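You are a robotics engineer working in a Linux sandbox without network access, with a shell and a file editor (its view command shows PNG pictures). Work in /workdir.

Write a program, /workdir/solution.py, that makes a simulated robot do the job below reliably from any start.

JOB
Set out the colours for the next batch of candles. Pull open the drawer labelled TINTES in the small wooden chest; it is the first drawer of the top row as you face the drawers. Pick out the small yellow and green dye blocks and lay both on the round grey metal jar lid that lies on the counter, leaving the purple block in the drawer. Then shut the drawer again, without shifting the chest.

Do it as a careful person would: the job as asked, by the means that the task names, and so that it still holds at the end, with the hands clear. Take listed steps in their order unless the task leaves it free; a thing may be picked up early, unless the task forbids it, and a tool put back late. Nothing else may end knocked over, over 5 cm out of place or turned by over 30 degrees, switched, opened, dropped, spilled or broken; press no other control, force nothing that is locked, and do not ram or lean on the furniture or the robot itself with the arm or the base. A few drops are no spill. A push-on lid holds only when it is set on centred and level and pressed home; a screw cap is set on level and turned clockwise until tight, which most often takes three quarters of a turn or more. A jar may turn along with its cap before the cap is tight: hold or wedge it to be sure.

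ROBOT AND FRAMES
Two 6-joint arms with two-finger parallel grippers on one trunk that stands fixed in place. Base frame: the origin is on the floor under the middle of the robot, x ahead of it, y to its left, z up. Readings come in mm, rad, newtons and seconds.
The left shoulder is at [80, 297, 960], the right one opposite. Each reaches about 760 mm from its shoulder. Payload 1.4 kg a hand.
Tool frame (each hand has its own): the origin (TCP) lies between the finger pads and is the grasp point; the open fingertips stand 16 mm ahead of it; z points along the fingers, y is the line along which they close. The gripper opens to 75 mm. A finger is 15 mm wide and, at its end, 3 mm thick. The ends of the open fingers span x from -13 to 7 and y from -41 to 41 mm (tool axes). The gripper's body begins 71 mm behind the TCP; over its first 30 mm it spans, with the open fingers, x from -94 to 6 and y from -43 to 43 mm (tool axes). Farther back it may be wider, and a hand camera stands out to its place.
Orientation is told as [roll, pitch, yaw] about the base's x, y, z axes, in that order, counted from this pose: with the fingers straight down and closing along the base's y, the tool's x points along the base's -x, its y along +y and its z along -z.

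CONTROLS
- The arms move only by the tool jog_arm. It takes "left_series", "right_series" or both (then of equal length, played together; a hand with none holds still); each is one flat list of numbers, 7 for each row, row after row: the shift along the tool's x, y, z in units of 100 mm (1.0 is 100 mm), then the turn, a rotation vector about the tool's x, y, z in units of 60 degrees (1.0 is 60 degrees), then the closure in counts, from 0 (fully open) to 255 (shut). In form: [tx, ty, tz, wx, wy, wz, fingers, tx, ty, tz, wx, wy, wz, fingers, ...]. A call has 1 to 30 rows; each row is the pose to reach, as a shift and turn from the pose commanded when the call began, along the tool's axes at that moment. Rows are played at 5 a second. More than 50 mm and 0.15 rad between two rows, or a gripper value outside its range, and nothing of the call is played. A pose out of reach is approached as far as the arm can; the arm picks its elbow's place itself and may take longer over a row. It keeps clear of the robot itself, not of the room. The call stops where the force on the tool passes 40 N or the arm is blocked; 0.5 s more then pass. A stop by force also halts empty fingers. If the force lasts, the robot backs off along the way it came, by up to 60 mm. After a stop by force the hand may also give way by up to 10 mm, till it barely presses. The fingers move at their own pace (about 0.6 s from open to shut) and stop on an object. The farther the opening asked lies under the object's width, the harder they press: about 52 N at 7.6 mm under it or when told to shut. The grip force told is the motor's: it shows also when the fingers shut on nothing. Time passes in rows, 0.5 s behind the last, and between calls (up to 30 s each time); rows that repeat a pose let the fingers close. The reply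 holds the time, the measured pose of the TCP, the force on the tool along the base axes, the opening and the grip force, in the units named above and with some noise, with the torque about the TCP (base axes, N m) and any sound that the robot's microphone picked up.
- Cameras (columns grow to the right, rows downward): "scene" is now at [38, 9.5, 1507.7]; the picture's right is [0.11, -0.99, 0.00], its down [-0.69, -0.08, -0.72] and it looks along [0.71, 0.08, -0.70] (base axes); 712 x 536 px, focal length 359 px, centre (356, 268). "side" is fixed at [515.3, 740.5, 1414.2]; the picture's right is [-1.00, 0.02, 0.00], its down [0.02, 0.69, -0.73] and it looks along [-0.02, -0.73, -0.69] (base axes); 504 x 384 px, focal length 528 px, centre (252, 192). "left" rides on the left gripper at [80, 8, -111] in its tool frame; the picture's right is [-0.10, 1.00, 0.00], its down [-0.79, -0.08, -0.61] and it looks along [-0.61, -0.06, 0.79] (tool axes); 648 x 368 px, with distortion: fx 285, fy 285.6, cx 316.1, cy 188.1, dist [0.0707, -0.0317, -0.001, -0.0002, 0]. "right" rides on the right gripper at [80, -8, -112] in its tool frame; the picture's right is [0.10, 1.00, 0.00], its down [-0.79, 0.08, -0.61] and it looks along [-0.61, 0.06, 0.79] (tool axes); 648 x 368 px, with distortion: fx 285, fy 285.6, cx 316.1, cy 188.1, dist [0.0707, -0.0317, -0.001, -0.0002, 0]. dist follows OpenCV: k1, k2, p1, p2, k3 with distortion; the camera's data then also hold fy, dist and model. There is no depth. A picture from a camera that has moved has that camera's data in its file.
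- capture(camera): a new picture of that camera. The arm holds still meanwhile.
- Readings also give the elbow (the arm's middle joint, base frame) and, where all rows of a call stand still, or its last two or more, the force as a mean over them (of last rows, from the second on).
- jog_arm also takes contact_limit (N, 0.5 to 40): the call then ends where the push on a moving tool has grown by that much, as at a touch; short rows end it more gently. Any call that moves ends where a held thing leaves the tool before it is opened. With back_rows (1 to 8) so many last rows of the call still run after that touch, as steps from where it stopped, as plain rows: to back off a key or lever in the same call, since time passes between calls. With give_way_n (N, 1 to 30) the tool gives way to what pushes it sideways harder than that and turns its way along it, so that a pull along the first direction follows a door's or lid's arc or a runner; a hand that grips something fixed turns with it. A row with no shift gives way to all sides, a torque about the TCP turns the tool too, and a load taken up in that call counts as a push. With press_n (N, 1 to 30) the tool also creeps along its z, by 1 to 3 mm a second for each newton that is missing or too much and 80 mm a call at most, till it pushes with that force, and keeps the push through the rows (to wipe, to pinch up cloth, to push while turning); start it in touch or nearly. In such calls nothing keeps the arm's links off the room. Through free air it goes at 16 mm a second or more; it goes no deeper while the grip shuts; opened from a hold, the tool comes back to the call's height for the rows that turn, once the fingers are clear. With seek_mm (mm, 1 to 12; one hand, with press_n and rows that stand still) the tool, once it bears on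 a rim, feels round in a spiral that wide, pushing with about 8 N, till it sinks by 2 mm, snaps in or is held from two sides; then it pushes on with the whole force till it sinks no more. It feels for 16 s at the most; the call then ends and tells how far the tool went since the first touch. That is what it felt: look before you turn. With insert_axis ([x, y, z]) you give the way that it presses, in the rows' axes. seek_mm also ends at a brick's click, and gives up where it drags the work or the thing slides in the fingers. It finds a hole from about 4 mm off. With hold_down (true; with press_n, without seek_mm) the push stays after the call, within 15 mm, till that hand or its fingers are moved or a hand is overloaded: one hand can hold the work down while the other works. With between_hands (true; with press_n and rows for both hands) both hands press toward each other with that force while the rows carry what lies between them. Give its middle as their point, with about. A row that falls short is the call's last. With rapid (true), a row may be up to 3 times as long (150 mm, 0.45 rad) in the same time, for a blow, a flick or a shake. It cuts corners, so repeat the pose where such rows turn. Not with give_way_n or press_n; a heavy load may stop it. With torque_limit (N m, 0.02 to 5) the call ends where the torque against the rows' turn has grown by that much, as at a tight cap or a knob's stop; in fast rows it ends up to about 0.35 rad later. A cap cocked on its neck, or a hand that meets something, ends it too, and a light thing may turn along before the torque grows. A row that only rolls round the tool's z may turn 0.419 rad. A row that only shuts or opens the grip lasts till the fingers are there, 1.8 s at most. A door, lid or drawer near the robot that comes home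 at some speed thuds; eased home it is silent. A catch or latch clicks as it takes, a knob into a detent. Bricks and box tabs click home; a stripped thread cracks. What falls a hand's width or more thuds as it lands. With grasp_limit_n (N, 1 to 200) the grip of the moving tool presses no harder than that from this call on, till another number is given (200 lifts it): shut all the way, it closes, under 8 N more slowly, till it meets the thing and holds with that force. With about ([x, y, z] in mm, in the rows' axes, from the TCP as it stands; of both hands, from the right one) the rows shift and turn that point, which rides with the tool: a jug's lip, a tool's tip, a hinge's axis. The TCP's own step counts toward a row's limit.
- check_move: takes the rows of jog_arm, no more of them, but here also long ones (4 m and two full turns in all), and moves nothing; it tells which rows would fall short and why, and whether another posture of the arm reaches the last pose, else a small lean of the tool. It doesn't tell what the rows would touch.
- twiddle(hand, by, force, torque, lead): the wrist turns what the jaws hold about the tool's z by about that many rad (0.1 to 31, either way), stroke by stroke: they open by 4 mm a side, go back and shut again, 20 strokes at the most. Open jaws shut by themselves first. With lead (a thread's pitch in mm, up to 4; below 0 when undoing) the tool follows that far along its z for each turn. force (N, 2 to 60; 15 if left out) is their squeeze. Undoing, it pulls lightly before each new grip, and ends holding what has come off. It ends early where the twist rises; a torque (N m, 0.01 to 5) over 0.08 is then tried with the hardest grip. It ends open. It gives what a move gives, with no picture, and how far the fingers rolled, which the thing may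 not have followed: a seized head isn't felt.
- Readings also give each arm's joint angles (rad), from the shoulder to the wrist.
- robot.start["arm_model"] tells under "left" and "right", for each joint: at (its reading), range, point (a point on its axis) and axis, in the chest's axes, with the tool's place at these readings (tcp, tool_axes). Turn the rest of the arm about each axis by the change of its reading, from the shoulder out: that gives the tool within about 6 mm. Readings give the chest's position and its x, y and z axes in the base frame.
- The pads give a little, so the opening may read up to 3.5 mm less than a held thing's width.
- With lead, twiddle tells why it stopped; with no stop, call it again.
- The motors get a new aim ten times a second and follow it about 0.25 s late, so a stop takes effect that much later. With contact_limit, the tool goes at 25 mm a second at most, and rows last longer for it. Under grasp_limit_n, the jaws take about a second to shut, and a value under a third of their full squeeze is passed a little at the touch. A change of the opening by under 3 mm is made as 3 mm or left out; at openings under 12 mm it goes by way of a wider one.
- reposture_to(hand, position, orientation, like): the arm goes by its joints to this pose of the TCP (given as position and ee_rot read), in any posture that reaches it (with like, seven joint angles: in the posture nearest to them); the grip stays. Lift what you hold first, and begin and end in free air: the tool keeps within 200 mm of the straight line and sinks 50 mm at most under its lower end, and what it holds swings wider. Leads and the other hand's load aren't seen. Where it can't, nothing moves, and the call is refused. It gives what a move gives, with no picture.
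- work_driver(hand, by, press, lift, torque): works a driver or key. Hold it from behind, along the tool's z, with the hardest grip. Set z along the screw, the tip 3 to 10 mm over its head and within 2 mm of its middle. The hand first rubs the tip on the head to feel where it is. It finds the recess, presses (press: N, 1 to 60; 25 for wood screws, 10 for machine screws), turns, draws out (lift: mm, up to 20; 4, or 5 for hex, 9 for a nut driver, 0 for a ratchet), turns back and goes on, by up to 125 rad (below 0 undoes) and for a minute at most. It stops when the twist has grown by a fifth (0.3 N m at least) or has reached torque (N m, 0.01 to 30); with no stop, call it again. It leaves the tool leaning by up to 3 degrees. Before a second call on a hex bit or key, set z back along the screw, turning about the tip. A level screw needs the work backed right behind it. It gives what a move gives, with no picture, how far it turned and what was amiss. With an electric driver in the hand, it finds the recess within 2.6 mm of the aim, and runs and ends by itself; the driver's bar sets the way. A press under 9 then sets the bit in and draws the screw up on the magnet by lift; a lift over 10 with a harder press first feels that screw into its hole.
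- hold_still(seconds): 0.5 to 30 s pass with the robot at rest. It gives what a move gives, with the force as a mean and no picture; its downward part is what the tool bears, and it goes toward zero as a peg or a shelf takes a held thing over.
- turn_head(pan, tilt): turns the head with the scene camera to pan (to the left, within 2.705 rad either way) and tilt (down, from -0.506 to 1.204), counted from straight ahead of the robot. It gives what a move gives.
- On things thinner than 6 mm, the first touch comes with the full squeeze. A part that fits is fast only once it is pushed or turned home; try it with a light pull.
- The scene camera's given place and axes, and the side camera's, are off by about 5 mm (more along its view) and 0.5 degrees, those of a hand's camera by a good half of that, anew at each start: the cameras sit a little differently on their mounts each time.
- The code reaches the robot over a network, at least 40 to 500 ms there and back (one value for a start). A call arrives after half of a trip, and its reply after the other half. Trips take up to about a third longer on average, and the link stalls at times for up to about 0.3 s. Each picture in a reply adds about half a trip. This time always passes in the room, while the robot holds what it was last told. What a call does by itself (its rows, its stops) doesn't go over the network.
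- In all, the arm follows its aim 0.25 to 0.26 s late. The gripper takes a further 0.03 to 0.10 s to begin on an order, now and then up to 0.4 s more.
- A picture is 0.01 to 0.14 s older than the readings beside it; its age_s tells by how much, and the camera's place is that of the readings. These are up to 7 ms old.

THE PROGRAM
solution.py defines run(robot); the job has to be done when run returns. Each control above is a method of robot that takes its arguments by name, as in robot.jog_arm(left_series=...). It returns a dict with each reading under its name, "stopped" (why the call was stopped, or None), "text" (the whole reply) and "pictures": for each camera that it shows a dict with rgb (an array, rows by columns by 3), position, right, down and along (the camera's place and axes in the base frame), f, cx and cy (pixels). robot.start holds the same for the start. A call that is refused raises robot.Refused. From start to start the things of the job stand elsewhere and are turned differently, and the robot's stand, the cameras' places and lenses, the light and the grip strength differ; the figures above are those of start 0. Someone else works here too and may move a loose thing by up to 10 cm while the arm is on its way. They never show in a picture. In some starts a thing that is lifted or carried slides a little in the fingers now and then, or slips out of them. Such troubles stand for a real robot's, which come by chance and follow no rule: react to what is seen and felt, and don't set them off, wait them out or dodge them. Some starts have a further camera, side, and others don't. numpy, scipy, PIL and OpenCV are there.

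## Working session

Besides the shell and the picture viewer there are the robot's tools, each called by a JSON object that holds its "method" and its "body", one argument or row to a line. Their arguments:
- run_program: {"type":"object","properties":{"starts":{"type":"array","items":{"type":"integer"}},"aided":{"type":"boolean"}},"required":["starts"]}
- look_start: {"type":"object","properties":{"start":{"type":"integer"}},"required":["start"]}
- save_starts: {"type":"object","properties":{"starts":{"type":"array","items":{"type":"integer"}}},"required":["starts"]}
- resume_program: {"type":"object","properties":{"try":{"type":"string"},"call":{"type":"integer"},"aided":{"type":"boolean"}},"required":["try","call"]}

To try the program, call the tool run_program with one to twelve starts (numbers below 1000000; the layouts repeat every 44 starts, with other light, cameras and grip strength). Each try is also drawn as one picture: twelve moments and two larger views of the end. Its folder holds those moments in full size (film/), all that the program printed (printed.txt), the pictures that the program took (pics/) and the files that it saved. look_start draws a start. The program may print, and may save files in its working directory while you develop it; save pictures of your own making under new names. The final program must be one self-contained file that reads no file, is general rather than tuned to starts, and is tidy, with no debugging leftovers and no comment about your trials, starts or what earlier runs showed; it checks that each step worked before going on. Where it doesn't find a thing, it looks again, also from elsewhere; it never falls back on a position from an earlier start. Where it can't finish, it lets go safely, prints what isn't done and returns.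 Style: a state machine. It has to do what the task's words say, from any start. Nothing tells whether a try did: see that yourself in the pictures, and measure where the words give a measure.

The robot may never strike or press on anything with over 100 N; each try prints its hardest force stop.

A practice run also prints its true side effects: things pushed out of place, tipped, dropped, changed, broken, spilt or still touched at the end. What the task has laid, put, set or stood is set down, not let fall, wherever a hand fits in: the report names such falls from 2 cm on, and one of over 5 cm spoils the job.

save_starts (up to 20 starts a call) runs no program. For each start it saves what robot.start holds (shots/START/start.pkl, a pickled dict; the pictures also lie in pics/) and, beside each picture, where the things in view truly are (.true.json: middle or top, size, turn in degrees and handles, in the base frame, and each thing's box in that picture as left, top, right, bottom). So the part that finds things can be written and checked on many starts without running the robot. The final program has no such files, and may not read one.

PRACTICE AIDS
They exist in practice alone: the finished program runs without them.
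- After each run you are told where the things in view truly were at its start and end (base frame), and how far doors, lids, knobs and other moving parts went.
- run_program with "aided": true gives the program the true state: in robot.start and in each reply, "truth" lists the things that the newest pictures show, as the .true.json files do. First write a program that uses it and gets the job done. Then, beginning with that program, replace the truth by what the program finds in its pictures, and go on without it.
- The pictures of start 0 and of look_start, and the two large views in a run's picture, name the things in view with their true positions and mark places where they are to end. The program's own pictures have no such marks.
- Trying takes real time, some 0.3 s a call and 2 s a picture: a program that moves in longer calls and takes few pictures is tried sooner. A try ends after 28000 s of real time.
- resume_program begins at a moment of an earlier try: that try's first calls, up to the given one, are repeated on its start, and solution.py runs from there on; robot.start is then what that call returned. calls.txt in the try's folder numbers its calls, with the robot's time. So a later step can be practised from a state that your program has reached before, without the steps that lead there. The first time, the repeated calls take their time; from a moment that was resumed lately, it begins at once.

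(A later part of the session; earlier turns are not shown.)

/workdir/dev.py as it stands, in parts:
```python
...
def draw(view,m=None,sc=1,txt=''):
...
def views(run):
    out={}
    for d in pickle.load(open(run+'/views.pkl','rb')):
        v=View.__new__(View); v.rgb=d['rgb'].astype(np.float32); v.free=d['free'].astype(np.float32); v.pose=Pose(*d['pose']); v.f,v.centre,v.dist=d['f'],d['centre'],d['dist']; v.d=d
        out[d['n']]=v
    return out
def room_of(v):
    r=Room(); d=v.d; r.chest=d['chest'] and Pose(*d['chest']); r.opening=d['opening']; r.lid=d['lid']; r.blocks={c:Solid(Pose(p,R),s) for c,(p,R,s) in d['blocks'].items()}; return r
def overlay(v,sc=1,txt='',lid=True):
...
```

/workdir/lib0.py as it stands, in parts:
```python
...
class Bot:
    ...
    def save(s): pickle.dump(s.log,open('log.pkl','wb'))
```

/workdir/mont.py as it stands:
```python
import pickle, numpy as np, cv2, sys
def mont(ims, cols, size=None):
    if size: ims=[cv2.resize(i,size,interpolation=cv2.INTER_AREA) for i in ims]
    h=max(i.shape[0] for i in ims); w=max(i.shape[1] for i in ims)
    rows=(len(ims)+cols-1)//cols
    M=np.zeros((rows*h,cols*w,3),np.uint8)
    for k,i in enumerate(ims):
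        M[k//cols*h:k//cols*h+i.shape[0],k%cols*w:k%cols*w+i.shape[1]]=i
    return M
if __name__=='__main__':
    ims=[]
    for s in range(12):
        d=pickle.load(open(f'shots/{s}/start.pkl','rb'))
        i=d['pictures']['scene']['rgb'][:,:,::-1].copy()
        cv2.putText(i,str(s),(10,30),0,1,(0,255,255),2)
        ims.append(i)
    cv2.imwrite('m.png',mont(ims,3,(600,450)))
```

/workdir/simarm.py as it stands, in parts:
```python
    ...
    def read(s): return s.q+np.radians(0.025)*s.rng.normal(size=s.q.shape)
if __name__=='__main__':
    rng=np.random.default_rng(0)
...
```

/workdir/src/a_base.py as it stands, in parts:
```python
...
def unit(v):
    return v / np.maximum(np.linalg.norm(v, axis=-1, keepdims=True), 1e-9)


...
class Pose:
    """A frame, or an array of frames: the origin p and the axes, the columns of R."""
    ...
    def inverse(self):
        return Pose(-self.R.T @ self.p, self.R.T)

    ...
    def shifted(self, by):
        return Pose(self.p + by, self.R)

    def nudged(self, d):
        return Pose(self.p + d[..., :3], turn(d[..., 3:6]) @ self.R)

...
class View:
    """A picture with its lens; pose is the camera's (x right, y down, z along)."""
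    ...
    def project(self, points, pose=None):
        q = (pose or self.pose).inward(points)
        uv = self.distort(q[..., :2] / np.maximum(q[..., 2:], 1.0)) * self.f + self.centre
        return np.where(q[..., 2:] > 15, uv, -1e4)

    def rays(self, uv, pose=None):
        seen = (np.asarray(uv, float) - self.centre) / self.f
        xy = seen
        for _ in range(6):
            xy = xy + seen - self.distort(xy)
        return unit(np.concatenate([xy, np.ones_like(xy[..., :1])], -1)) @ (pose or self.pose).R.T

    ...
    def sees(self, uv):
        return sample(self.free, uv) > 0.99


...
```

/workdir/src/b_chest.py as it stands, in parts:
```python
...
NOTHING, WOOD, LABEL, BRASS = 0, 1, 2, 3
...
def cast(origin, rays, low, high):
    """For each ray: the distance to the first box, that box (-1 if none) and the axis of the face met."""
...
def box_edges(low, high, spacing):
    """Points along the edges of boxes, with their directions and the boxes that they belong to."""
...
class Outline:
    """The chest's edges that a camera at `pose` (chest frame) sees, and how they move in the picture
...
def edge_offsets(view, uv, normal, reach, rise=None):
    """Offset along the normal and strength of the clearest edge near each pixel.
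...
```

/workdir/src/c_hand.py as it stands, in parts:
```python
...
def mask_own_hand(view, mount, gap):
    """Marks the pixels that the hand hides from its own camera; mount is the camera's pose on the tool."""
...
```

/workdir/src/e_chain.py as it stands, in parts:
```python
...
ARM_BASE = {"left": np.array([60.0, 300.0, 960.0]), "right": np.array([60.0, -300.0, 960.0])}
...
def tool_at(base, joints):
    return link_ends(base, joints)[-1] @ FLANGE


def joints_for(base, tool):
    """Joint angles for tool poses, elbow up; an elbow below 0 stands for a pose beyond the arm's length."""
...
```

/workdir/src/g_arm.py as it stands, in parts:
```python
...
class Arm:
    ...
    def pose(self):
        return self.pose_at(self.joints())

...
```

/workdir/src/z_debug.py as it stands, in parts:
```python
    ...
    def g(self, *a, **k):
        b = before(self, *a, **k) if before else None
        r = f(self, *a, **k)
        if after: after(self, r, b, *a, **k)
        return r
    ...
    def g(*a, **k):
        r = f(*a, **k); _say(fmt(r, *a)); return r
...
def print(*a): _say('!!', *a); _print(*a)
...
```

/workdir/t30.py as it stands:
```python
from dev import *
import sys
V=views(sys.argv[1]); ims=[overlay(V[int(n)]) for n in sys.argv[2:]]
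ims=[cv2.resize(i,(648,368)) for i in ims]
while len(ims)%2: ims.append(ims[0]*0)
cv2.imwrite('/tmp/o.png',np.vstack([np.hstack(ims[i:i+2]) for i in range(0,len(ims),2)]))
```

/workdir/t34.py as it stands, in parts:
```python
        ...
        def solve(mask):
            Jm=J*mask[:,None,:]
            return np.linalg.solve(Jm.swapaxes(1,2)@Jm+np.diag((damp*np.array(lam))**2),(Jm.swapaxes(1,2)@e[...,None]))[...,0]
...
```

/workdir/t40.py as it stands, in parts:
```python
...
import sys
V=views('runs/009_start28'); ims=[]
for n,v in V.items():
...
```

View /workdir/runs/016_start3/film.png

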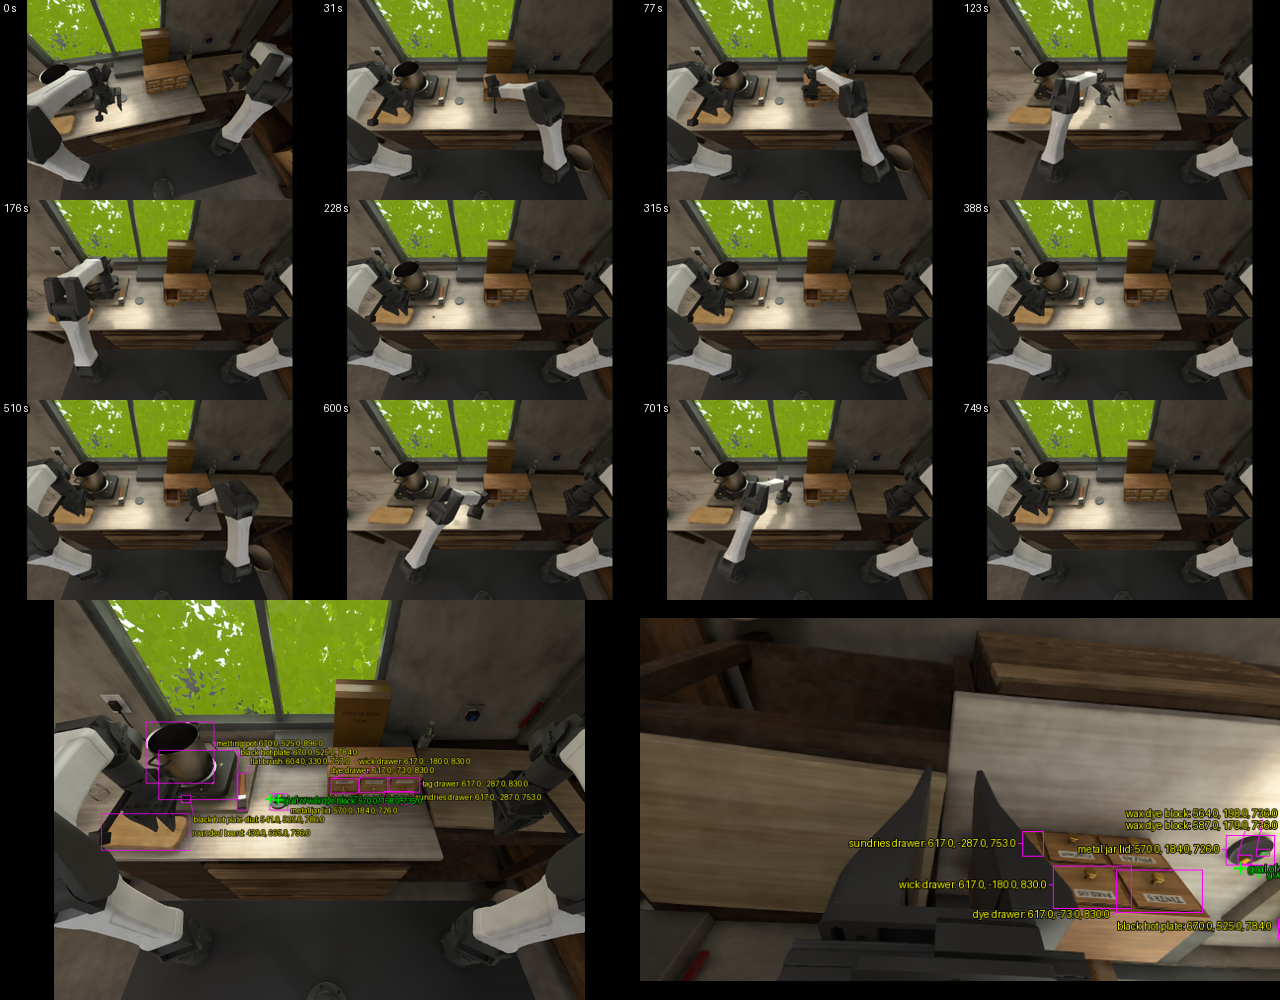

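```bash
cd /workdir && awk '/call 70 /,/call 94 /' runs/016_start3/events.txt | grep -E "^      call|==|!!" | cut -c1-170; for r in 3 6; do echo; grep -B8 "held thing left" runs/016_start$r/events.txt | grep -E "^      call|==|!!" | cut -c1-200; done
```

```text
      call 70 t 140.1 l 6 rows F [ 2.4 -1.6  0.7] gap 13.3  
      call 71 t 142.9 l 10 rows F [ 0.6  0.7 -2. ] gap 13.3  
== lay_block green call 71 t 142.9
      call 72 t 148.4 l 22 rows F [ 5.1 -2.3  0.7] gap 13.3  
      call 73 t 153.3 l 21 rows F [-11.7   4.    1.5] gap 13.3  
      call 75 t 156.0 l 8 rows F [ 1.4 -0.7  0.8] gap 13.3  
      call 76 t 156.9 l 1 rows F [-4.2  1.9  1.2] gap 13.3  
      call 78 t 158.2 l 1 rows F [ 7.5 -1.9 -1.2] gap 13.3  
      call 79 t 159.3 l 1 rows F [ 7.4 -3.2 -1.4] gap 13.3  
      call 80 t 160.1 l 1 rows F [-4.   2.7 -0.1] gap 13.3  
      call 82 t 162.6 l 8 rows F [-6.7  2.5  3.1] gap 13.3  
      call 83 t 163.5 l 1 rows F [-2.8  1.2  0.3] gap 13.3  
      call 84 t 164.3 l 1 rows F [-6.6  2.9  4.1] gap 13.3  
      call 85 t 165.2 l 1 rows F [-1.1  1.   0.5] gap 13.3  
      call 87 t 166.3 l 1 rows F [-4.1  1.1  2.7] gap 13.3  
      call 88 t 167.3 l 1 rows F [ 9.1 -4.8  1.2] gap 13.3  
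      call 89 t 168.2 l 1 rows F [ 3.9 -2.2  2.5] gap 13.3  
!! LAY_BLOCK: the lid is not where it was seen
== recover green call 90 t 168.2
      call 91 t 171.3 l 10 rows F [ 1.4 -0.8 -0.8] gap 13.3  
== find_things green call 91 t 171.3
      call 92 t 175.5 l 17 rows F [ 0.1  0.1 -1.1] gap 13.3  
      call 93 t 177.6 l 17 rows F [-0.4  0.8  0. ] gap 0.0 stopped in row 5 (left hand): the held thing left the tool; the commanded pose is now the measured one [('heard
!! FIND_THINGS: the left arm stopped: stopped in row 5 (left hand): the held thing left the tool; the commanded pose is now the measured one
== recover green call 93 t 177.6
      call 94 t 179.1 l 3 rows F [0.3 0.5 0.1] gap 22.9  

!! LAY_BLOCK: the lid is not where it was seen
== recover green call 90 t 168.2
      call 91 t 171.3 l 10 rows F [ 1.4 -0.8 -0.8] gap 13.3  
== find_things green call 91 t 171.3
      call 92 t 175.5 l 17 rows F [ 0.1  0.1 -1.1] gap 13.3  
      call 93 t 177.6 l 17 rows F [-0.4  0.8  0. ] gap 0.0 stopped in row 5 (left hand): the held thing left the tool; the commanded pose is now the measured one [('heard', 'thud')]
!! FIND_THINGS: the left arm stopped: stopped in row 5 (left hand): the held thing left the tool; the commanded pose is now the measured one
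!! LAY_BLOCK: the lid is not where it was seen
== recover green call 170 t 301.7
      call 171 t 305.3 l 10 rows F [ 5.5  0.1 -1.5] gap 13.3  
== find_things green call 171 t 305.3
      call 172 t 309.0 l 15 rows F [-0.1  0.3 -1. ] gap 0.0 stopped in row 13 (left hand): the held thing left the tool; the commanded pose is now the measured one [('heard', 'thud')]
!! FIND_THINGS: the left arm stopped: stopped in row 13 (left hand): the held thing left the tool; the commanded pose is now the measured one
!! LAY_BLOCK: the lid is not where it was seen
== recover yellow call 263 t 464.7
== find_things yellow call 263 t 464.7
      call 264 t 470.8 r 23 rows F [9.5 4.5 2.5] gap 12.9  
      call 265 t 472.4 r 23 rows F [-0.6 -0.2 -1.6] gap 0.0 stopped in row 5 (right hand): the held thing left the tool; the commanded pose is now the measured one [('heard', 'thud')]
!! FIND_THINGS: the right arm stopped: stopped in row 5 (right hand): the held thing left the tool; the commanded pose is now the measured one

== find_things green call 67 t 132.2
      call 68 t 136.9 l 20 rows F [2.5 0.5 1.2] gap 13.1  
== lay_block green call 70 t 138.0
      call 71 t 141.8 l 21 rows F [ 0.7 -0.9  0.8] gap 0.0 stopped in row 7 (left hand): the held thing left the tool; the commanded pose is now the measured one [('heard', 'thud')]
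!! LAY_BLOCK: the left arm stopped: stopped in row 7 (left hand): the held thing left the tool; the commanded pose is now the measured one
```

```bash
cd /workdir && python t30.py runs/016_start3 69 74 81 90
```

```text
(no output)
```

View /tmp/o.png

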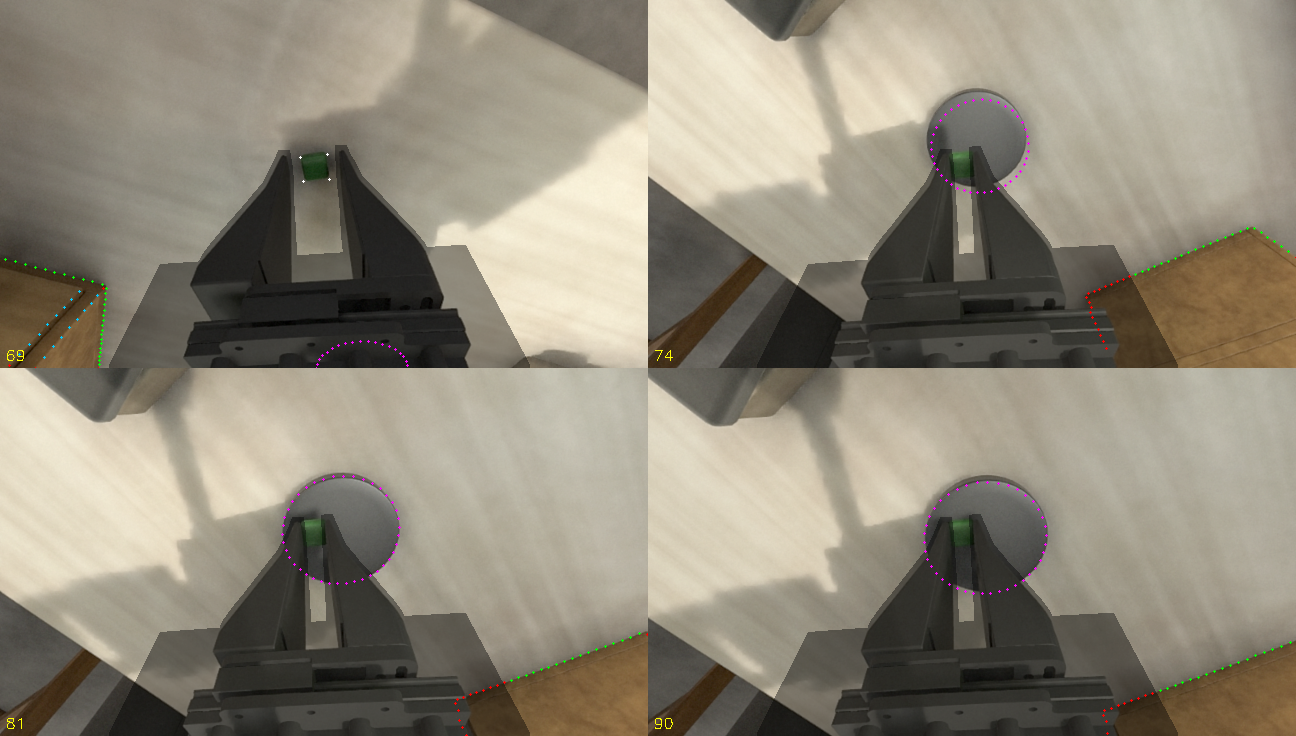

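```bash
cd /workdir && cat > t43.py <<'E'
from dev import *
import sys
ims=[]
for run in sys.argv[1:]:
    for n,v in views(run).items():
        e=v.d['extra']
        if e.get('held'):
            u=v.project(np.array([[0,0,10.]]),Pose(*e['mount']))[0].round().astype(int)
            im=(255*(v.rgb[u[1]-24:u[1]+24,u[0]-24:u[0]+24,::-1]/255)**0.6).astype(np.uint8); im=cv2.resize(im,None,fx=2,fy=2,interpolation=cv2.INTER_CUBIC)
            cv2.putText(im,'%s%d'%(e['side'][0],n),(2,92),0,0.4,(0,255,255),1); ims.append(im)
    while len(ims)%13: ims.append(ims[0]*0)
cv2.imwrite('/tmp/o.png',np.vstack([np.hstack(ims[i:i+13]) for i in range(0,len(ims),13)]))
E
python t43.py runs/016_start3 runs/016_start6 runs/016_start1; grep -E "== (lay|pick|rec)|left the tool.*heard" runs/016_start3/events.txt runs/016_start6/events.txt | cut -c1-100 | head -40
```

```text
runs/016_start3/events.txt:== pick_block green call 30 t 54.9
runs/016_start3/events.txt:== lay_block green call 46 t 88.7
runs/016_start3/events.txt:== pick_block green call 60 t 122.7
runs/016_start3/events.txt:== lay_block green call 71 t 142.9
runs/016_start3/events.txt:== recover green call 90 t 168.2
runs/016_start3/events.txt:      call 93 t 177.6 l 17 rows F [-0.4  0.8  0. ] gap 0.0 stopped in row
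runs/016_start3/events.txt:== recover green call 93 t 177.6
runs/016_start3/events.txt:== pick_block green call 127 t 233.0
runs/016_start3/events.txt:== lay_block green call 137 t 253.1
runs/016_start3/events.txt:== recover green call 150 t 268.8
runs/016_start3/events.txt:== lay_block green call 155 t 280.5
runs/016_start3/events.txt:== recover green call 170 t 301.7
runs/016_start3/events.txt:      call 172 t 309.0 l 15 rows F [-0.1  0.3 -1. ] gap 0.0 stopped in ro
runs/016_start3/events.txt:== recover green call 172 t 309.0
runs/016_start3/events.txt:== pick_block green call 180 t 325.3
runs/016_start3/events.txt:== lay_block green call 194 t 349.2
runs/016_start3/events.txt:== recover green call 211 t 376.3
runs/016_start3/events.txt:== lay_block green call 216 t 388.0
runs/016_start3/events.txt:== pick_block yellow call 236 t 425.9
runs/016_start3/events.txt:== lay_block yellow call 256 t 453.4
runs/016_start3/events.txt:== recover yellow call 263 t 464.7
runs/016_start3/events.txt:      call 265 t 472.4 r 23 rows F [-0.6 -0.2 -1.6] gap 0.0 stopped in ro
runs/016_start3/events.txt:== recover yellow call 265 t 472.4
runs/016_start3/events.txt:== pick_block yellow call 274 t 492.1
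runs/016_start3/events.txt:== lay_block yellow call 296 t 526.4
runs/016_start3/events.txt:== pick_block yellow call 324 t 575.9
runs/016_start3/events.txt:== pick_block yellow call 346 t 608.3
runs/016_start3/events.txt:== pick_block yellow call 372 t 639.7
runs/016_start3/events.txt:== lay_block yellow call 389 t 672.8
runs/016_start6/events.txt:== pick_block green call 36 t 65.8
runs/016_start6/events.txt:== lay_block green call 50 t 96.3
runs/016_start6/events.txt:== recover green call 58 t 110.8
runs/016_start6/events.txt:== lay_block green call 62 t 120.0
runs/016_start6/events.txt:== recover green call 66 t 129.2
runs/016_start6/events.txt:== lay_block green call 70 t 138.0
runs/016_start6/events.txt:      call 71 t 141.8 l 21 rows F [ 0.7 -0.9  0.8] gap 0.0 stopped in row
runs/016_start6/events.txt:== recover green call 71 t 141.8
runs/016_start6/events.txt:== recover green call 89 t 184.3
runs/016_start6/events.txt:== recover green call 107 t 231.5
runs/016_start6/events.txt:== recover green call 125 t 278.2
```

View /tmp/o.png

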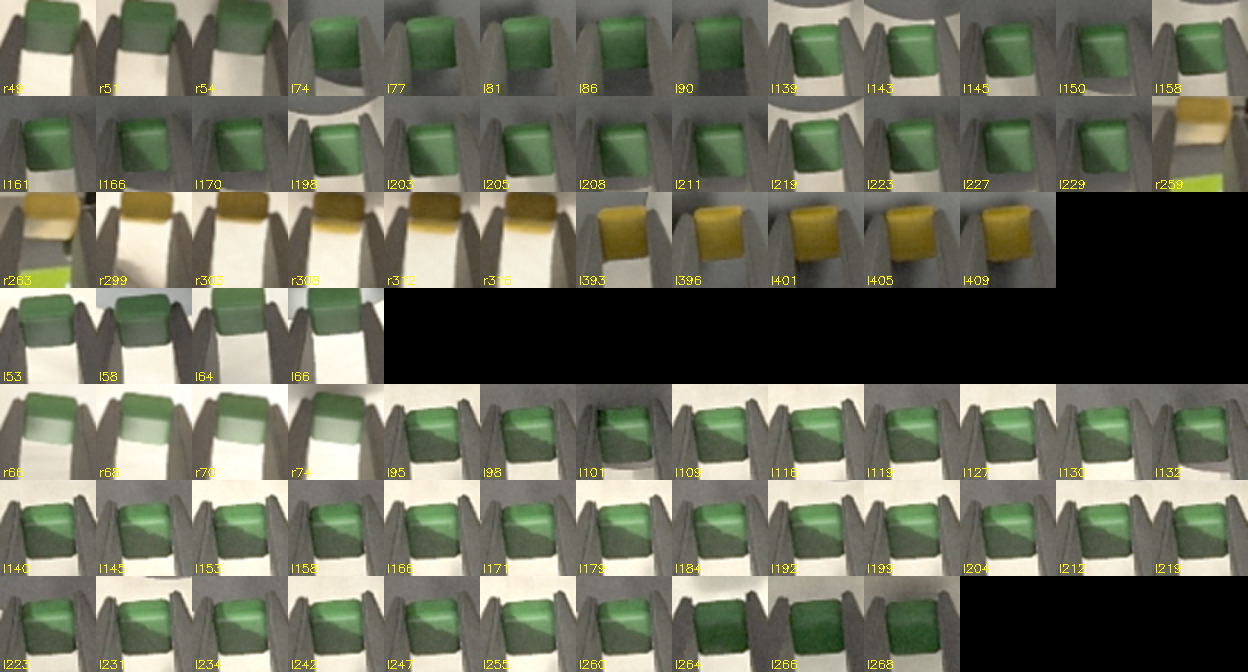

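```bash
cd /workdir && grep -v "^      call" runs/016_start23/events.txt | cut -c1-150 | head -48; grep -E "_lid" runs/016_start1/events.txt | sed -n 3,14p; grep -E "_lid" runs/016_start6/events.txt | sed -n 3,12p
```

```text
== find_things green call 0 t 0.0
   scene True 371 0.88 [306.3 -71.9 828. ] op 0.0
     search_lid [382. 230. 732.] 0.70
     fit_lid [384.3 231.5 732. ] 0.77
   look 5 l [-19.9 568.6 280.7] (-0 -1 2) n 49 0.98 corr [2.1 7.2 3.3] 2.6 deg op 0.0 
   look 6 r [ -32.2 -265.8  280.9] (-4 -3 -0) n 267 0.99 corr [ 4.6 -4.5  0.6] 4.5 deg op -0.1 
== open_drawer green call 6 t 6.5
  plan_knob left c1.9 [297.2 -72.  835. ] (0 -35 0) g40 n12
    grip (40.0,) -> 40.1
   look 10 l [-48.2 105.4 160.1] (1 -36 1) n 345 0.99 corr [-4.9 -2.8 -6.4] 1.1 deg op -0.2 
    settle miss [-0.2  1.4  0.6] calls 3
   look 14 l [-42.3 108.1 168.9] (0 -35 0) n 343 0.99 corr [-0.9 -0.6  0.2] 0.1 deg op -0.1 
    follow miss [ 0.3  0.6 -1.2] calls 1
   look 16 l [-29.9 108.2 128.4] (1 -35 0) n 275 0.94 corr [0.7 0.3 0.1] 0.1 deg op -0.2 
    follow miss [ 0.3  0.9 -0.1] calls 1
   look 18 l [-26.  108.6 115.6] (1 -35 0) n 252 1.00 corr [0.7 0.3 0.7] 0.1 deg op -0.2 
    settle miss [-0.5  0.6 -0.1] calls 1
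   look 20 l [-26.8 108.6 114.4] (1 -35 0) n 253 1.00 corr [ 0.7  0.6 -0.5] 0.1 deg op -0.4 
    grip (0, 15) -> 17.5
    follow miss [ 3.7 -0.1  1.1] calls 1
!! OPEN_DRAWER: the chest is not where it was seen
== recover green call 23 t 36.3
    grip (26.5,) -> 26.6
    follow miss [-0.4  0.7 -0.6] calls 1
== find_things green call 25 t 41.2
   scene True 343 0.81 [306.3 -71.9 828. ] op 9.0
     search_lid [382. 230. 732.] 0.71
     fit_lid [384.8 231.8 732. ] 0.77
== open_drawer green call 29 t 49.4
  plan_knob left c1.9 [288.1 -72.1 835. ] (0 -35 0) g40 n12
    grip (40.0,) -> 39.6
   look 33 l [-50.6 105.6 168.4] (0 -35 -1) n 279 0.74 corr [-0.7 -0.5 -0.4] 0.0 deg op 9.0 
    follow miss [11.6 -3.4 34.5] calls 1
    settle miss [11.9 -3.4 34.5] calls 3
   look 38 l [-27.6 103.5 166.5] (0 -40 -1) n 300 0.98 corr [ 0.5 -0.3  2.5] 0.4 deg op 13.3 
    settle miss [15.8 -5.1 36.8] calls 3
   look 42 l [-26.6 103.3 166.3] (1 -41 -1) n 296 0.99 corr [ 2.   1.3 -0. ] 0.4 deg op 13.3 
    settle miss [17.8 -3.9 36.7] calls 3
   look 46 l [-26.4 103.5 166.2] (1 -41 -1) n 295 0.99 corr [ 0.2  0.1 -0. ] 0.1 deg op 13.4 
    follow miss [-1.6  0.2 -1.4] calls 1
    settle miss [-0.6  0.6 -1.3] calls 3
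   look 51 l [-44.1 107.3 110.9] (0 -35 0) n 280 0.99 corr [-3.  -0.7 -2.8] 0.6 deg op 13.3 
    settle miss [-0.4  0.6 -0.5] calls 1
   look 53 l [-41.3 107.7 114.3] (0 -35 0) n 280 1.00 corr [-0.4 -0.2 -0.2] 0.1 deg op 13.1 
    grip (0, 15) -> 17.5
    follow miss [ 2.9 -1.2  0.5] calls 1
!! OPEN_DRAWER: the chest is not where it was seen
== recover green call 56 t 85.6
     search_lid [561.2 207.6 732. ] 0.82
     fit_lid [560.5 208.6 731.1] 0.99
     search_lid [560.5 206.6 732. ] 0.78
     fit_lid [560.3 208.1 730.8] 0.95
     search_lid [560.3 204.1 732. ] 0.81
     fit_lid [559.7 203.4 734.3] 0.52
     search_lid [560.3 204.1 732. ] 0.81
     fit_lid [559.7 203.4 734.3] 0.52
     search_lid [560. 204. 732.] 0.73
     fit_lid [560.3 203.6 732. ] 0.93
     search_lid [560.3 203.6 732. ] 0.83
     fit_lid [560.2 202.8 735.9] 0.63
     search_lid [462.9 159.1 732. ] 0.68
     fit_lid [463.6 160.7 729.1] 0.96
     search_lid [457.6 156.7 732. ] 0.69
     fit_lid [456.2 155.6 734.8] 0.42
     search_lid [457.6 156.7 732. ] 0.69
     fit_lid [456.2 155.6 734.8] 0.42
     search_lid [468. 156. 732.] 0.66
     fit_lid [467.8 156.8 732. ] 0.94
     search_lid [465.8 156.8 732. ] 0.64
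     fit_lid [465.  155.2 731.6] 0.96
```

```bash
cd /workdir && ls runs/016_start23/pics | head -30; sed -n 18,28p runs/016_start23/calls.txt; python t30.py runs/016_start23 20 27 33 38; python - <<'E'
import cv2,glob,numpy as np
f=sorted(glob.glob('/workdir/runs/016_start23/pics/*left.png')); print(f[:10])
E
```

```text
000_left.json
000_left.png
000_right.json
000_right.png
000_scene.json
000_scene.png
000_side.json
000_side.png
005_scene.json
005_scene.png
006_left.json
006_left.png
007_right.json
007_right.png
013_left.json
013_left.png
017_left.json
017_left.png
020_left.json
020_left.png
022_left.json
022_left.png
024_left.json
024_left.png
028_left.json
028_left.png
036_scene.json
036_scene.png
041_left.json
041_left.png
18 28.8 s capture
19 29.9 s jog_arm
20 30.0 s capture
21 33.6 s jog_arm
22 36.3 s jog_arm
23 36.4 s capture
24 38.4 s jog_arm
25 41.2 s jog_arm
26 44.9 s jog_arm
27 48.3 s jog_arm
28 49.4 s turn_head
['/workdir/runs/016_start23/pics/000_left.png', '/workdir/runs/016_start23/pics/006_left.png', '/workdir/runs/016_start23/pics/013_left.png', '/workdir/runs/016_start23/pics/017_left.png', '/workdir/runs/016_start23/pics/020_left.png', '/workdir/runs/016_start23/pics/022_left.png', '/workdir/runs/016_start23/pics/024_left.png', '/workdir/runs/016_start23/pics/028_left.png', '/workdir/runs/016_start23/pics/041_left.png', '/workdir/runs/016_start23/pics/047_left.png']Traceback (most recent call last):
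  File "/workdir/t30.py", line 3, in <module>
    V=views(sys.argv[1]); ims=[overlay(V[int(n)]) for n in sys.argv[2:]]
                                       ~^^^^^^^^
KeyError: 27
```

View /workdir/runs/016_start23/film.png

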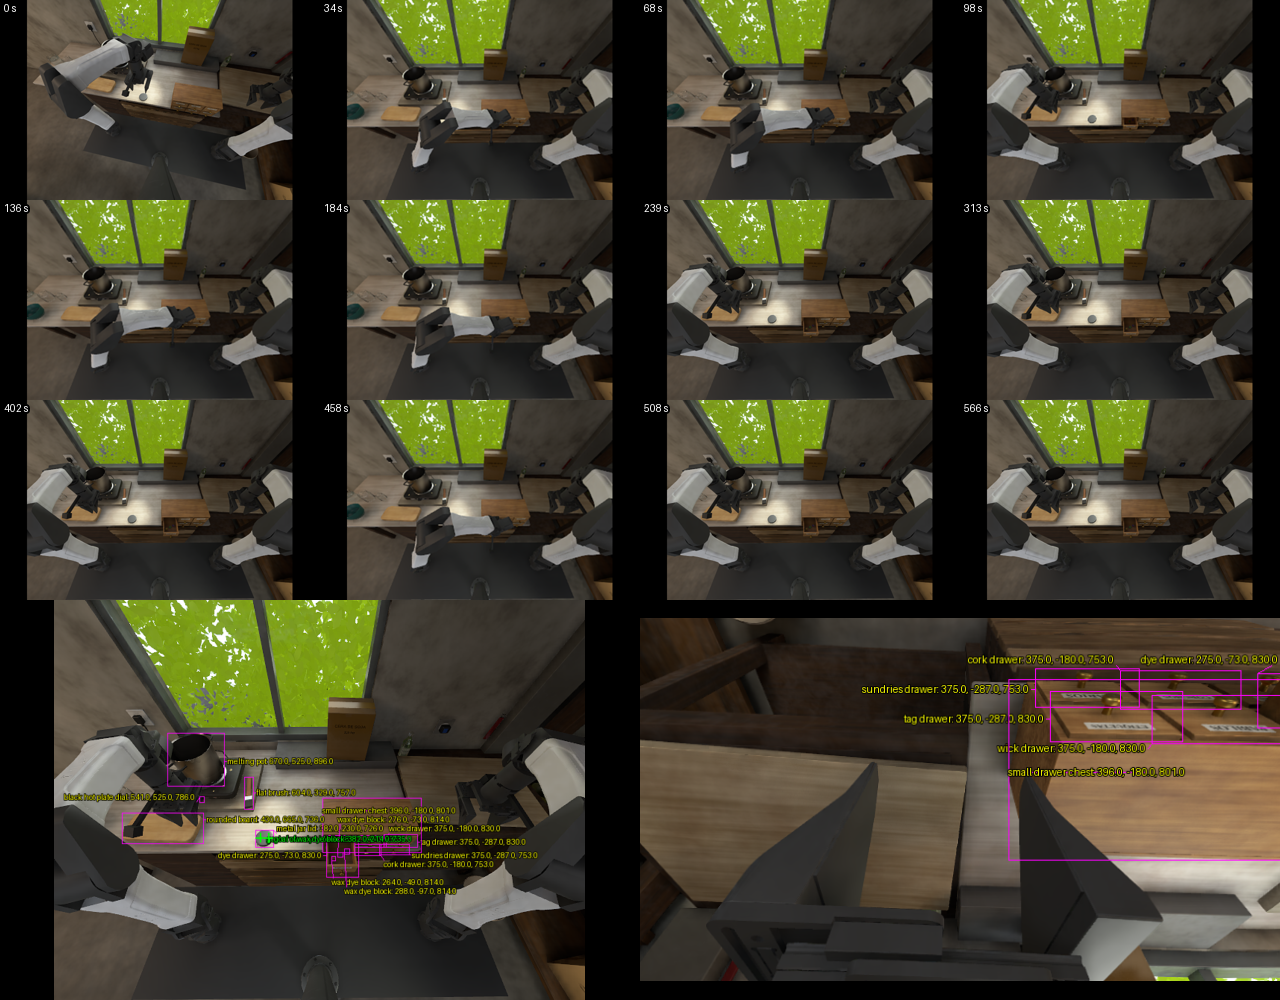

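```bash
cd /workdir && cat > t44.py <<'E'
from dev import *
import json
V=views('runs/016_start23'); e=V[20].d['extra']; r=room_of(V[20])
j=json.load(open('runs/016_start23/pics/028_left.json')); print(j.keys())
j['rgb']=cv2.imread('runs/016_start23/pics/028_left.png')[...,::-1]; v=View(j)
mount=Pose(*e['mount']); nom=Pose([80,8,-111],mount.R)
q=joints_for(ARM_BASE['left'],v.pose@nom.inverse()); print(np.degrees(q),np.degrees(e['joints']))
cam=r.chest.inverse()@tool_at(ARM_BASE['left'],q+e['errors'][:6]).shifted(e['errors'][6:])@mount
mask_own_hand(v,mount,17.5)
class M: pass
m=M(); m.line=Outline(v,cam,44.); m.found=np.ones(len(m.line.uv),bool)
ims=[overlay(V[20]),draw(v,m),overlay(V[33]),overlay(V[38])]
cv2.imwrite('/tmp/o.png',np.vstack([np.hstack(ims[i:i+2]) for i in range(0,len(ims),2)]))
E
python t44.py
```

```text
dict_keys(['position', 'right', 'down', 'along', 'f', 'cx', 'cy', 'fy', 'dist', 'model', 'age_s'])
[-69.22 -59.51  87.43  49.36  30.1  -65.86] [-63.19 -56.61  82.95  48.11  28.29 -59.4 ]
```

View /tmp/o.png

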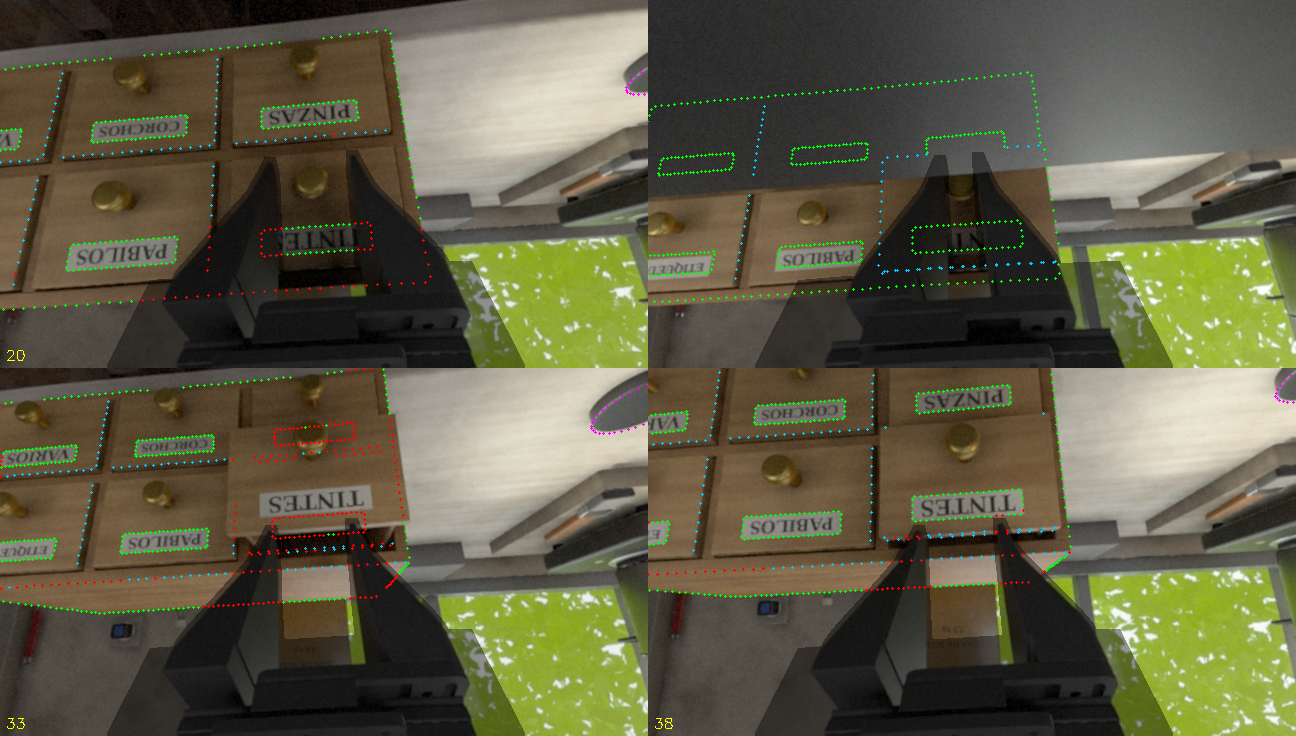

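```bash
cd /workdir && cat > cal.py <<'E'
from dev import *
import sys
NAMES='depth half top px0 px1 phalf pz0 pz1 lhalf lz0 lz1 col row whalf wout rim floor bottom fw r_chest r_panel r_wall lx'.split()
P0=np.array([150,165,162,-4,1,48.4,9.3,75.5,30,53,67,107.33,77,42.5,46.5,144.3,90,86,5,1,1,1.5,-4.1])
def parts(P,opening):
    p=dict(zip(NAMES,P)); g=type('g',(),p)
    L=[([0,-g.half,0],[g.depth,g.half,g.top],WOOD,False,g.r_chest)]
    for c in(-1,0,1):
        for r in(0,1):
            y,z,rd=c*g.col,r*g.row,(c,r)==(1,1)
            L+=[([g.px0,y-g.phalf,z+g.pz0],[g.px1,y+g.phalf,z+g.pz1],WOOD,rd,g.r_panel),([g.lx,y-g.lhalf,z+g.lz0],[g.lx+.1,y+g.lhalf,z+g.lz1],LABEL,rd,0),
                ([-22,y-9,z+22],[-13,y+9,z+40],BRASS,rd,0),([-13,y-4.5,z+26.5],[-4,y+4.5,z+35.5],BRASS,rd,0)]
    y=g.col
    L+=[([1,y+g.whalf,g.bottom],[130,y+g.wout,g.rim],WOOD,True,g.r_wall),([1,y-g.wout,g.bottom],[130,y-g.whalf,g.rim],WOOD,True,g.r_wall),
        ([1,y-g.whalf,g.bottom],[g.fw,y+g.whalf,g.rim],WOOD,True,g.r_wall),([1,y-g.whalf,g.bottom],[130,y+g.whalf,g.floor],WOOD,True,0)]
    low,high,mat,rides,rad=(np.array(c,float) for c in zip(*L)); out=rides[:,None]*[opening,0,0]
    return low-out,high-out,mat.astype(int),rides,rad
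def line(view,pose,opening,P,side=2.0):
    low,high,material,rides,rad=parts(P,opening)
    spacing=np.select([material==LABEL,material==BRASS],[3.0,1e3],3.0)
    points,tangents,owner=box_edges(low,high,spacing)
    outward=(np.isclose(points,high[owner])*1.0-np.isclose(points,low[owner]))
    reach=np.linalg.norm(points-pose.p,axis=1); uv=view.project(points,pose); al=view.project(points+tangents,pose)-uv; normal=unit(al[:,::-1]*[1,-1])
    keep=view.sees(uv)&(np.linalg.norm(al,axis=1)*reach>0.25*view.f[0]); i=np.flatnonzero(keep)
    i=i[cast(pose.p,unit(points[i]-pose.p),low,high)[0]>reach[i]-0.6]
    (d0,b0,f0),(d1,b1,f1)=(cast(pose.p,view.rays(uv[i]+s*side*normal[i],pose),low,high) for s in(-1,1))
    m0,m1=(np.where(b<0,NOTHING,material[b]) for b in(b0,b1)); sign=(m1==WOOD).astype(float)-(m0==WOOD); label=material[owner[i]]==LABEL
    crease=(m0==WOOD)&(m1==WOOD)&((f0!=f1)|(np.abs(d0-d1)>25))
    k=((sign!=0)|crease)&(m0!=BRASS)&(m1!=BRASS)&(label==((m0==LABEL)|(m1==LABEL))); i=i[k]
    o=outward[i]; graze=unit(np.cross(tangents[i],points[i]-pose.p)); graze*=np.sign((graze*o).sum(1,keepdims=True))
    sil=(graze*o>=-1e-9).all(1); dr=np.where(sil[:,None],graze,unit(o))-o
    def pts(Q,op=opening):
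        l,h,_,_,r=parts(Q,op); w=owner[i]
        base=np.where(o>0,h[w],np.where(o<0,l[w],points[i]+(l[w]-low[w])*(tangents[i]>0)*(material[w]==LABEL)[:,None]))
        return base+r[w,None]*dr
    return dict(pts=pts,normal=normal[i],sign=sign[k],label=label[k],rides=rides[owner[i]],owner=owner[i],o=o,sil=sil,jump=np.abs(d0-d1)[k]>3)
def load(runs,step=1):
    D=[]
    for run in runs:
        last=None
        for n,v in views(run).items():
            e=v.d['extra']
            if v.d['name']=='scene' or e['share']<0.75 or e['count']<45: continue
            cam=Pose(*e['cam'])
            if last is not None and np.linalg.norm(last-cam.p)<8: continue
            if np.linalg.norm(cam.p-[0,107,110])>330: continue
            last=cam.p; v.rgb=v.rgb.astype(np.uint8); v.free=v.free.astype(np.uint8); v.d['rgb']=None; D.append([run,n,v,cam,v.d['opening']])
    return D
def system(d,P,reach=2.5):
    v=copy(d[2]); v.rgb=v.rgb.astype(np.float32); v.free=v.free.astype(np.float32); cam,op=d[3],d[4]; L=line(v,cam,op,P); X=L['pts'](P); uv=v.project(X,cam); N=L['normal']
    off,st=edge_offsets(v,uv,N,reach,-L['sign']*L['label'])
    A=np.stack([((v.project(X-L['rides'][:,None]*[s[6],0,0],cam.nudged(s))-uv)*N).sum(1)/s.sum() for s in np.diag([.1,.1,.1,1e-3,1e-3,1e-3,.1])],1)
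    Bm=np.stack([((v.project(L['pts'](P+s),cam)-uv)*N).sum(1)/.05 for s in np.eye(len(P))*.05],1)
    tr=np.clip((st-0.08)/0.25,0,1)
    return L,off,tr,A,Bm,np.linalg.norm(X-cam.p,axis=1)
if __name__=='__main__':
    D=load(['runs/009_start28']+['runs/016_start%d'%s for s in (0,1,3,6,11)]); print(len(D)); P=P0.copy()
    W=np.diag(1/np.array([6,6,6,.03,.03,.03,2])**2); prior=np.diag(1/np.full(len(P),0.5)**2); 
    for nm in('col','row','top'): prior[NAMES.index(nm),NAMES.index(nm)]=1e6
    for it in range(6):
        H=prior.copy(); g=-prior@(P-P0); S=[]; tot=0; inl=0
        for d in D:
            L,off,tr,A,Bm,dist=system(d,P); w=tr/(1+(off/(1.2 if it<3 else .8))**2)**2
            Haa=(A.T*w)@A+W; Hab=(A.T*w)@Bm; ga=(A.T*w)@off; K=np.linalg.solve(Haa,np.c_[Hab,ga])
            H+=(Bm.T*w)@Bm-Hab.T@K[:,:-1]; g+=(Bm.T*w)@off-Hab.T@K[:,-1]; S.append(K); tot+=len(off); inl+=((np.abs(off)<.7)&(tr>.15)).sum()
        dP=np.linalg.solve(H,g); P=P+dP
        for d,K in zip(D,S): s=K[:,-1]-K[:,:-1]@dP; d[3]=d[3].nudged(s); d[4]+=s[6]
        print(it,'%.3f'%(inl/tot),' '.join('%s %.2f'%x for x in zip(NAMES,P)) if it in(2,5) else '',flush=True)
    rows={}
    for d in D:
        L,off,tr,A,Bm,dist=system(d,P)
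        for w,o,s,j,sg,f,t in zip(L['owner'],L['o'],L['sil'],L['jump'],L['sign'],off,tr):
            kind='chest' if w==0 else ['panel','label'][(w-1)%4]+('*' if w in(21,22) else '') if w<25 else ['wall+','wall-','front','floor'][w-25]
            if kind.startswith('label'): o=o*0
            rows.setdefault((kind,tuple(o.astype(int).tolist()),'sil' if s else 'cre','S' if sg else 'u'),[]).append((abs(f)<.8 and t>.15,t))
    for k,r in sorted(rows.items()):
        r=np.array(r,float)
        if len(r)>150: print(k,len(r),'inl %.2f trust %.2f'%tuple(r.mean(0)))
    for run in sorted({d[0] for d in D}): print(run,np.round([d[4] for d in D if d[0]==run and d[4]>80],1)[:24])
    np.save('/tmp/P.npy',P)
E
time python cal.py
```

```text
181
0 0.774 
1 0.870 
2 0.880 depth 150.11 half 164.85 top 162.00 px0 -3.94 px1 1.62 phalf 48.52 pz0 8.95 pz1 75.61 lhalf 30.08 lz0 53.43 lz1 67.59 col 107.33 row 77.00 whalf 42.90 wout 46.95 rim 144.74 floor 90.03 bottom 86.13 fw 4.51 r_chest 0.61 r_panel 0.23 r_wall 1.99 lx -4.44
3 0.883 
4 0.883 
5 0.884 depth 150.09 half 164.84 top 162.00 px0 -3.90 px1 1.87 phalf 48.51 pz0 8.92 pz1 75.59 lhalf 30.08 lz0 53.43 lz1 67.59 col 107.33 row 77.00 whalf 42.89 wout 46.95 rim 144.74 floor 90.02 bottom 86.15 fw 4.48 r_chest 0.62 r_panel 0.30 r_wall 1.99 lx -4.43
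('chest', (-1, -1, 0), 'sil', 'S') 2613 inl 0.91 trust 0.66
('chest', (-1, 0, -1), 'sil', 'S') 8234 inl 0.94 trust 0.90
('chest', (-1, 0, 1), 'cre', 'S') 200 inl 0.22 trust 0.99
('chest', (-1, 0, 1), 'cre', 'u') 6154 inl 0.90 trust 0.78
('chest', (-1, 0, 1), 'sil', 'S') 2240 inl 0.91 trust 0.84
('chest', (-1, 1, 0), 'cre', 'u') 2415 inl 0.96 trust 0.92
('chest', (-1, 1, 0), 'sil', 'S') 2925 inl 0.97 trust 0.95
('chest', (0, -1, 1), 'sil', 'S') 2372 inl 0.93 trust 0.88
('chest', (0, 1, -1), 'sil', 'S') 2116 inl 0.99 trust 0.99
('chest', (0, 1, 1), 'cre', 'u') 805 inl 0.75 trust 0.76
('chest', (0, 1, 1), 'sil', 'S') 773 inl 0.88 trust 0.86
('chest', (1, 0, 1), 'sil', 'S') 4612 inl 0.91 trust 0.95
('chest', (1, 1, 0), 'sil', 'S') 1376 inl 0.93 trust 0.92
('floor', (0, -1, 1), 'sil', 'u') 579 inl 0.44 trust 0.58
('floor', (0, 1, 1), 'sil', 'u') 663 inl 0.74 trust 0.87
('front', (1, 0, 1), 'cre', 'u') 454 inl 0.44 trust 0.74
('front', (1, 0, 1), 'sil', 'u') 585 inl 0.69 trust 0.93
('label', (0, 0, 0), 'cre', 'S') 8899 inl 0.98 trust 0.98
('label', (0, 0, 0), 'sil', 'S') 11768 inl 0.99 trust 0.99
('label*', (0, 0, 0), 'cre', 'S') 1286 inl 0.89 trust 0.97
('label*', (0, 0, 0), 'sil', 'S') 1941 inl 0.97 trust 0.96
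('panel', (-1, -1, 0), 'sil', 'S') 1048 inl 0.55 trust 0.76
('panel', (-1, -1, 0), 'sil', 'u') 530 inl 0.87 trust 0.93
('panel', (-1, 0, -1), 'sil', 'S') 1328 inl 0.77 trust 0.79
('panel', (-1, 0, -1), 'sil', 'u') 970 inl 0.95 trust 0.98
('panel', (-1, 0, 1), 'cre', 'u') 5759 inl 0.97 trust 0.97
('panel', (-1, 1, 0), 'cre', 'u') 6718 inl 0.94 trust 0.93
('panel*', (-1, -1, 0), 'sil', 'S') 285 inl 0.99 trust 0.83
('panel*', (-1, -1, 0), 'sil', 'u') 885 inl 0.63 trust 0.48
('panel*', (-1, 0, -1), 'sil', 'S') 940 inl 0.81 trust 0.74
('panel*', (-1, 0, -1), 'sil', 'u') 1210 inl 0.78 trust 0.64
('panel*', (-1, 0, 1), 'cre', 'u') 1177 inl 0.62 trust 0.65
('panel*', (-1, 0, 1), 'sil', 'S') 611 inl 0.83 trust 0.78
('panel*', (-1, 1, 0), 'cre', 'u') 381 inl 0.93 trust 0.87
('panel*', (-1, 1, 0), 'sil', 'S') 1700 inl 0.95 trust 0.79
('panel*', (1, -1, 0), 'cre', 'u') 168 inl 0.69 trust 0.88
('panel*', (1, 0, 1), 'cre', 'u') 476 inl 0.82 trust 0.83
('panel*', (1, 0, 1), 'sil', 'u') 579 inl 0.89 trust 0.86
('panel*', (1, 1, 0), 'cre', 'u') 180 inl 0.84 trust 0.94
('wall+', (0, -1, 1), 'cre', 'u') 654 inl 0.62 trust 0.93
('wall+', (0, -1, 1), 'sil', 'u') 876 inl 0.92 trust 0.93
('wall+', (0, 1, -1), 'sil', 'S') 419 inl 0.95 trust 0.66
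('wall+', (0, 1, -1), 'sil', 'u') 700 inl 0.94 trust 0.91
('wall+', (0, 1, 1), 'cre', 'u') 1031 inl 0.33 trust 0.32
('wall+', (0, 1, 1), 'sil', 'S') 670 inl 0.90 trust 0.95
('wall-', (0, -1, -1), 'sil', 'S') 174 inl 0.92 trust 0.93
('wall-', (0, -1, 1), 'cre', 'u') 410 inl 0.34 trust 0.65
('wall-', (0, -1, 1), 'sil', 'S') 374 inl 0.68 trust 0.85
('wall-', (0, -1, 1), 'sil', 'u') 579 inl 0.87 trust 0.87
('wall-', (0, 1, 1), 'cre', 'u') 565 inl 0.29 trust 0.69
('wall-', (0, 1, 1), 'sil', 'u') 865 inl 0.96 trust 0.96
runs/009_start28 [82.5 93.2 92.8 93.8 93.3 92.7 93.7 94.  92.  91.8 91.1 91.1 90.8 91.2 90.9]
runs/016_start0 [87.5 94.9 96.1 96.1 95.9 96.1 96.3 96.  96.  95.  95.1 95.5 95. ]
runs/016_start1 [88.  95.1 96.3 95.9 95.9 95.8 96.1 97.7 97.8 96.5 96.7 94.7 95.  94.9]
runs/016_start11 [ 88.4  96.5  96.5  97.3  97.1  96.9  96.2  96.2  96.3  96.1  99.2 100.7  97.8  98.8  97.8  98.   97.8]
runs/016_start3 [88.3 95.4 97.1 96.4 96.2 96.6 96.6 91.2 90.1 90.3 90.3 95.1 96.1 96.6 93.4 95.5 95.8 96.  96.  96.  97.1 96.7 96.9 96.8]
runs/016_start6 [ 86.9  98.3  98.7  99.3  99.   98.8  98.3  99.2  99.1  98.8  99.2  99.7  98.9  99.2  99.9  99.   99.2  99.6  98.7  99.2 100.   98.8  99.2  99.8]
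real	0m21.606s
user	0m20.993s
sys	0m0.756s
```

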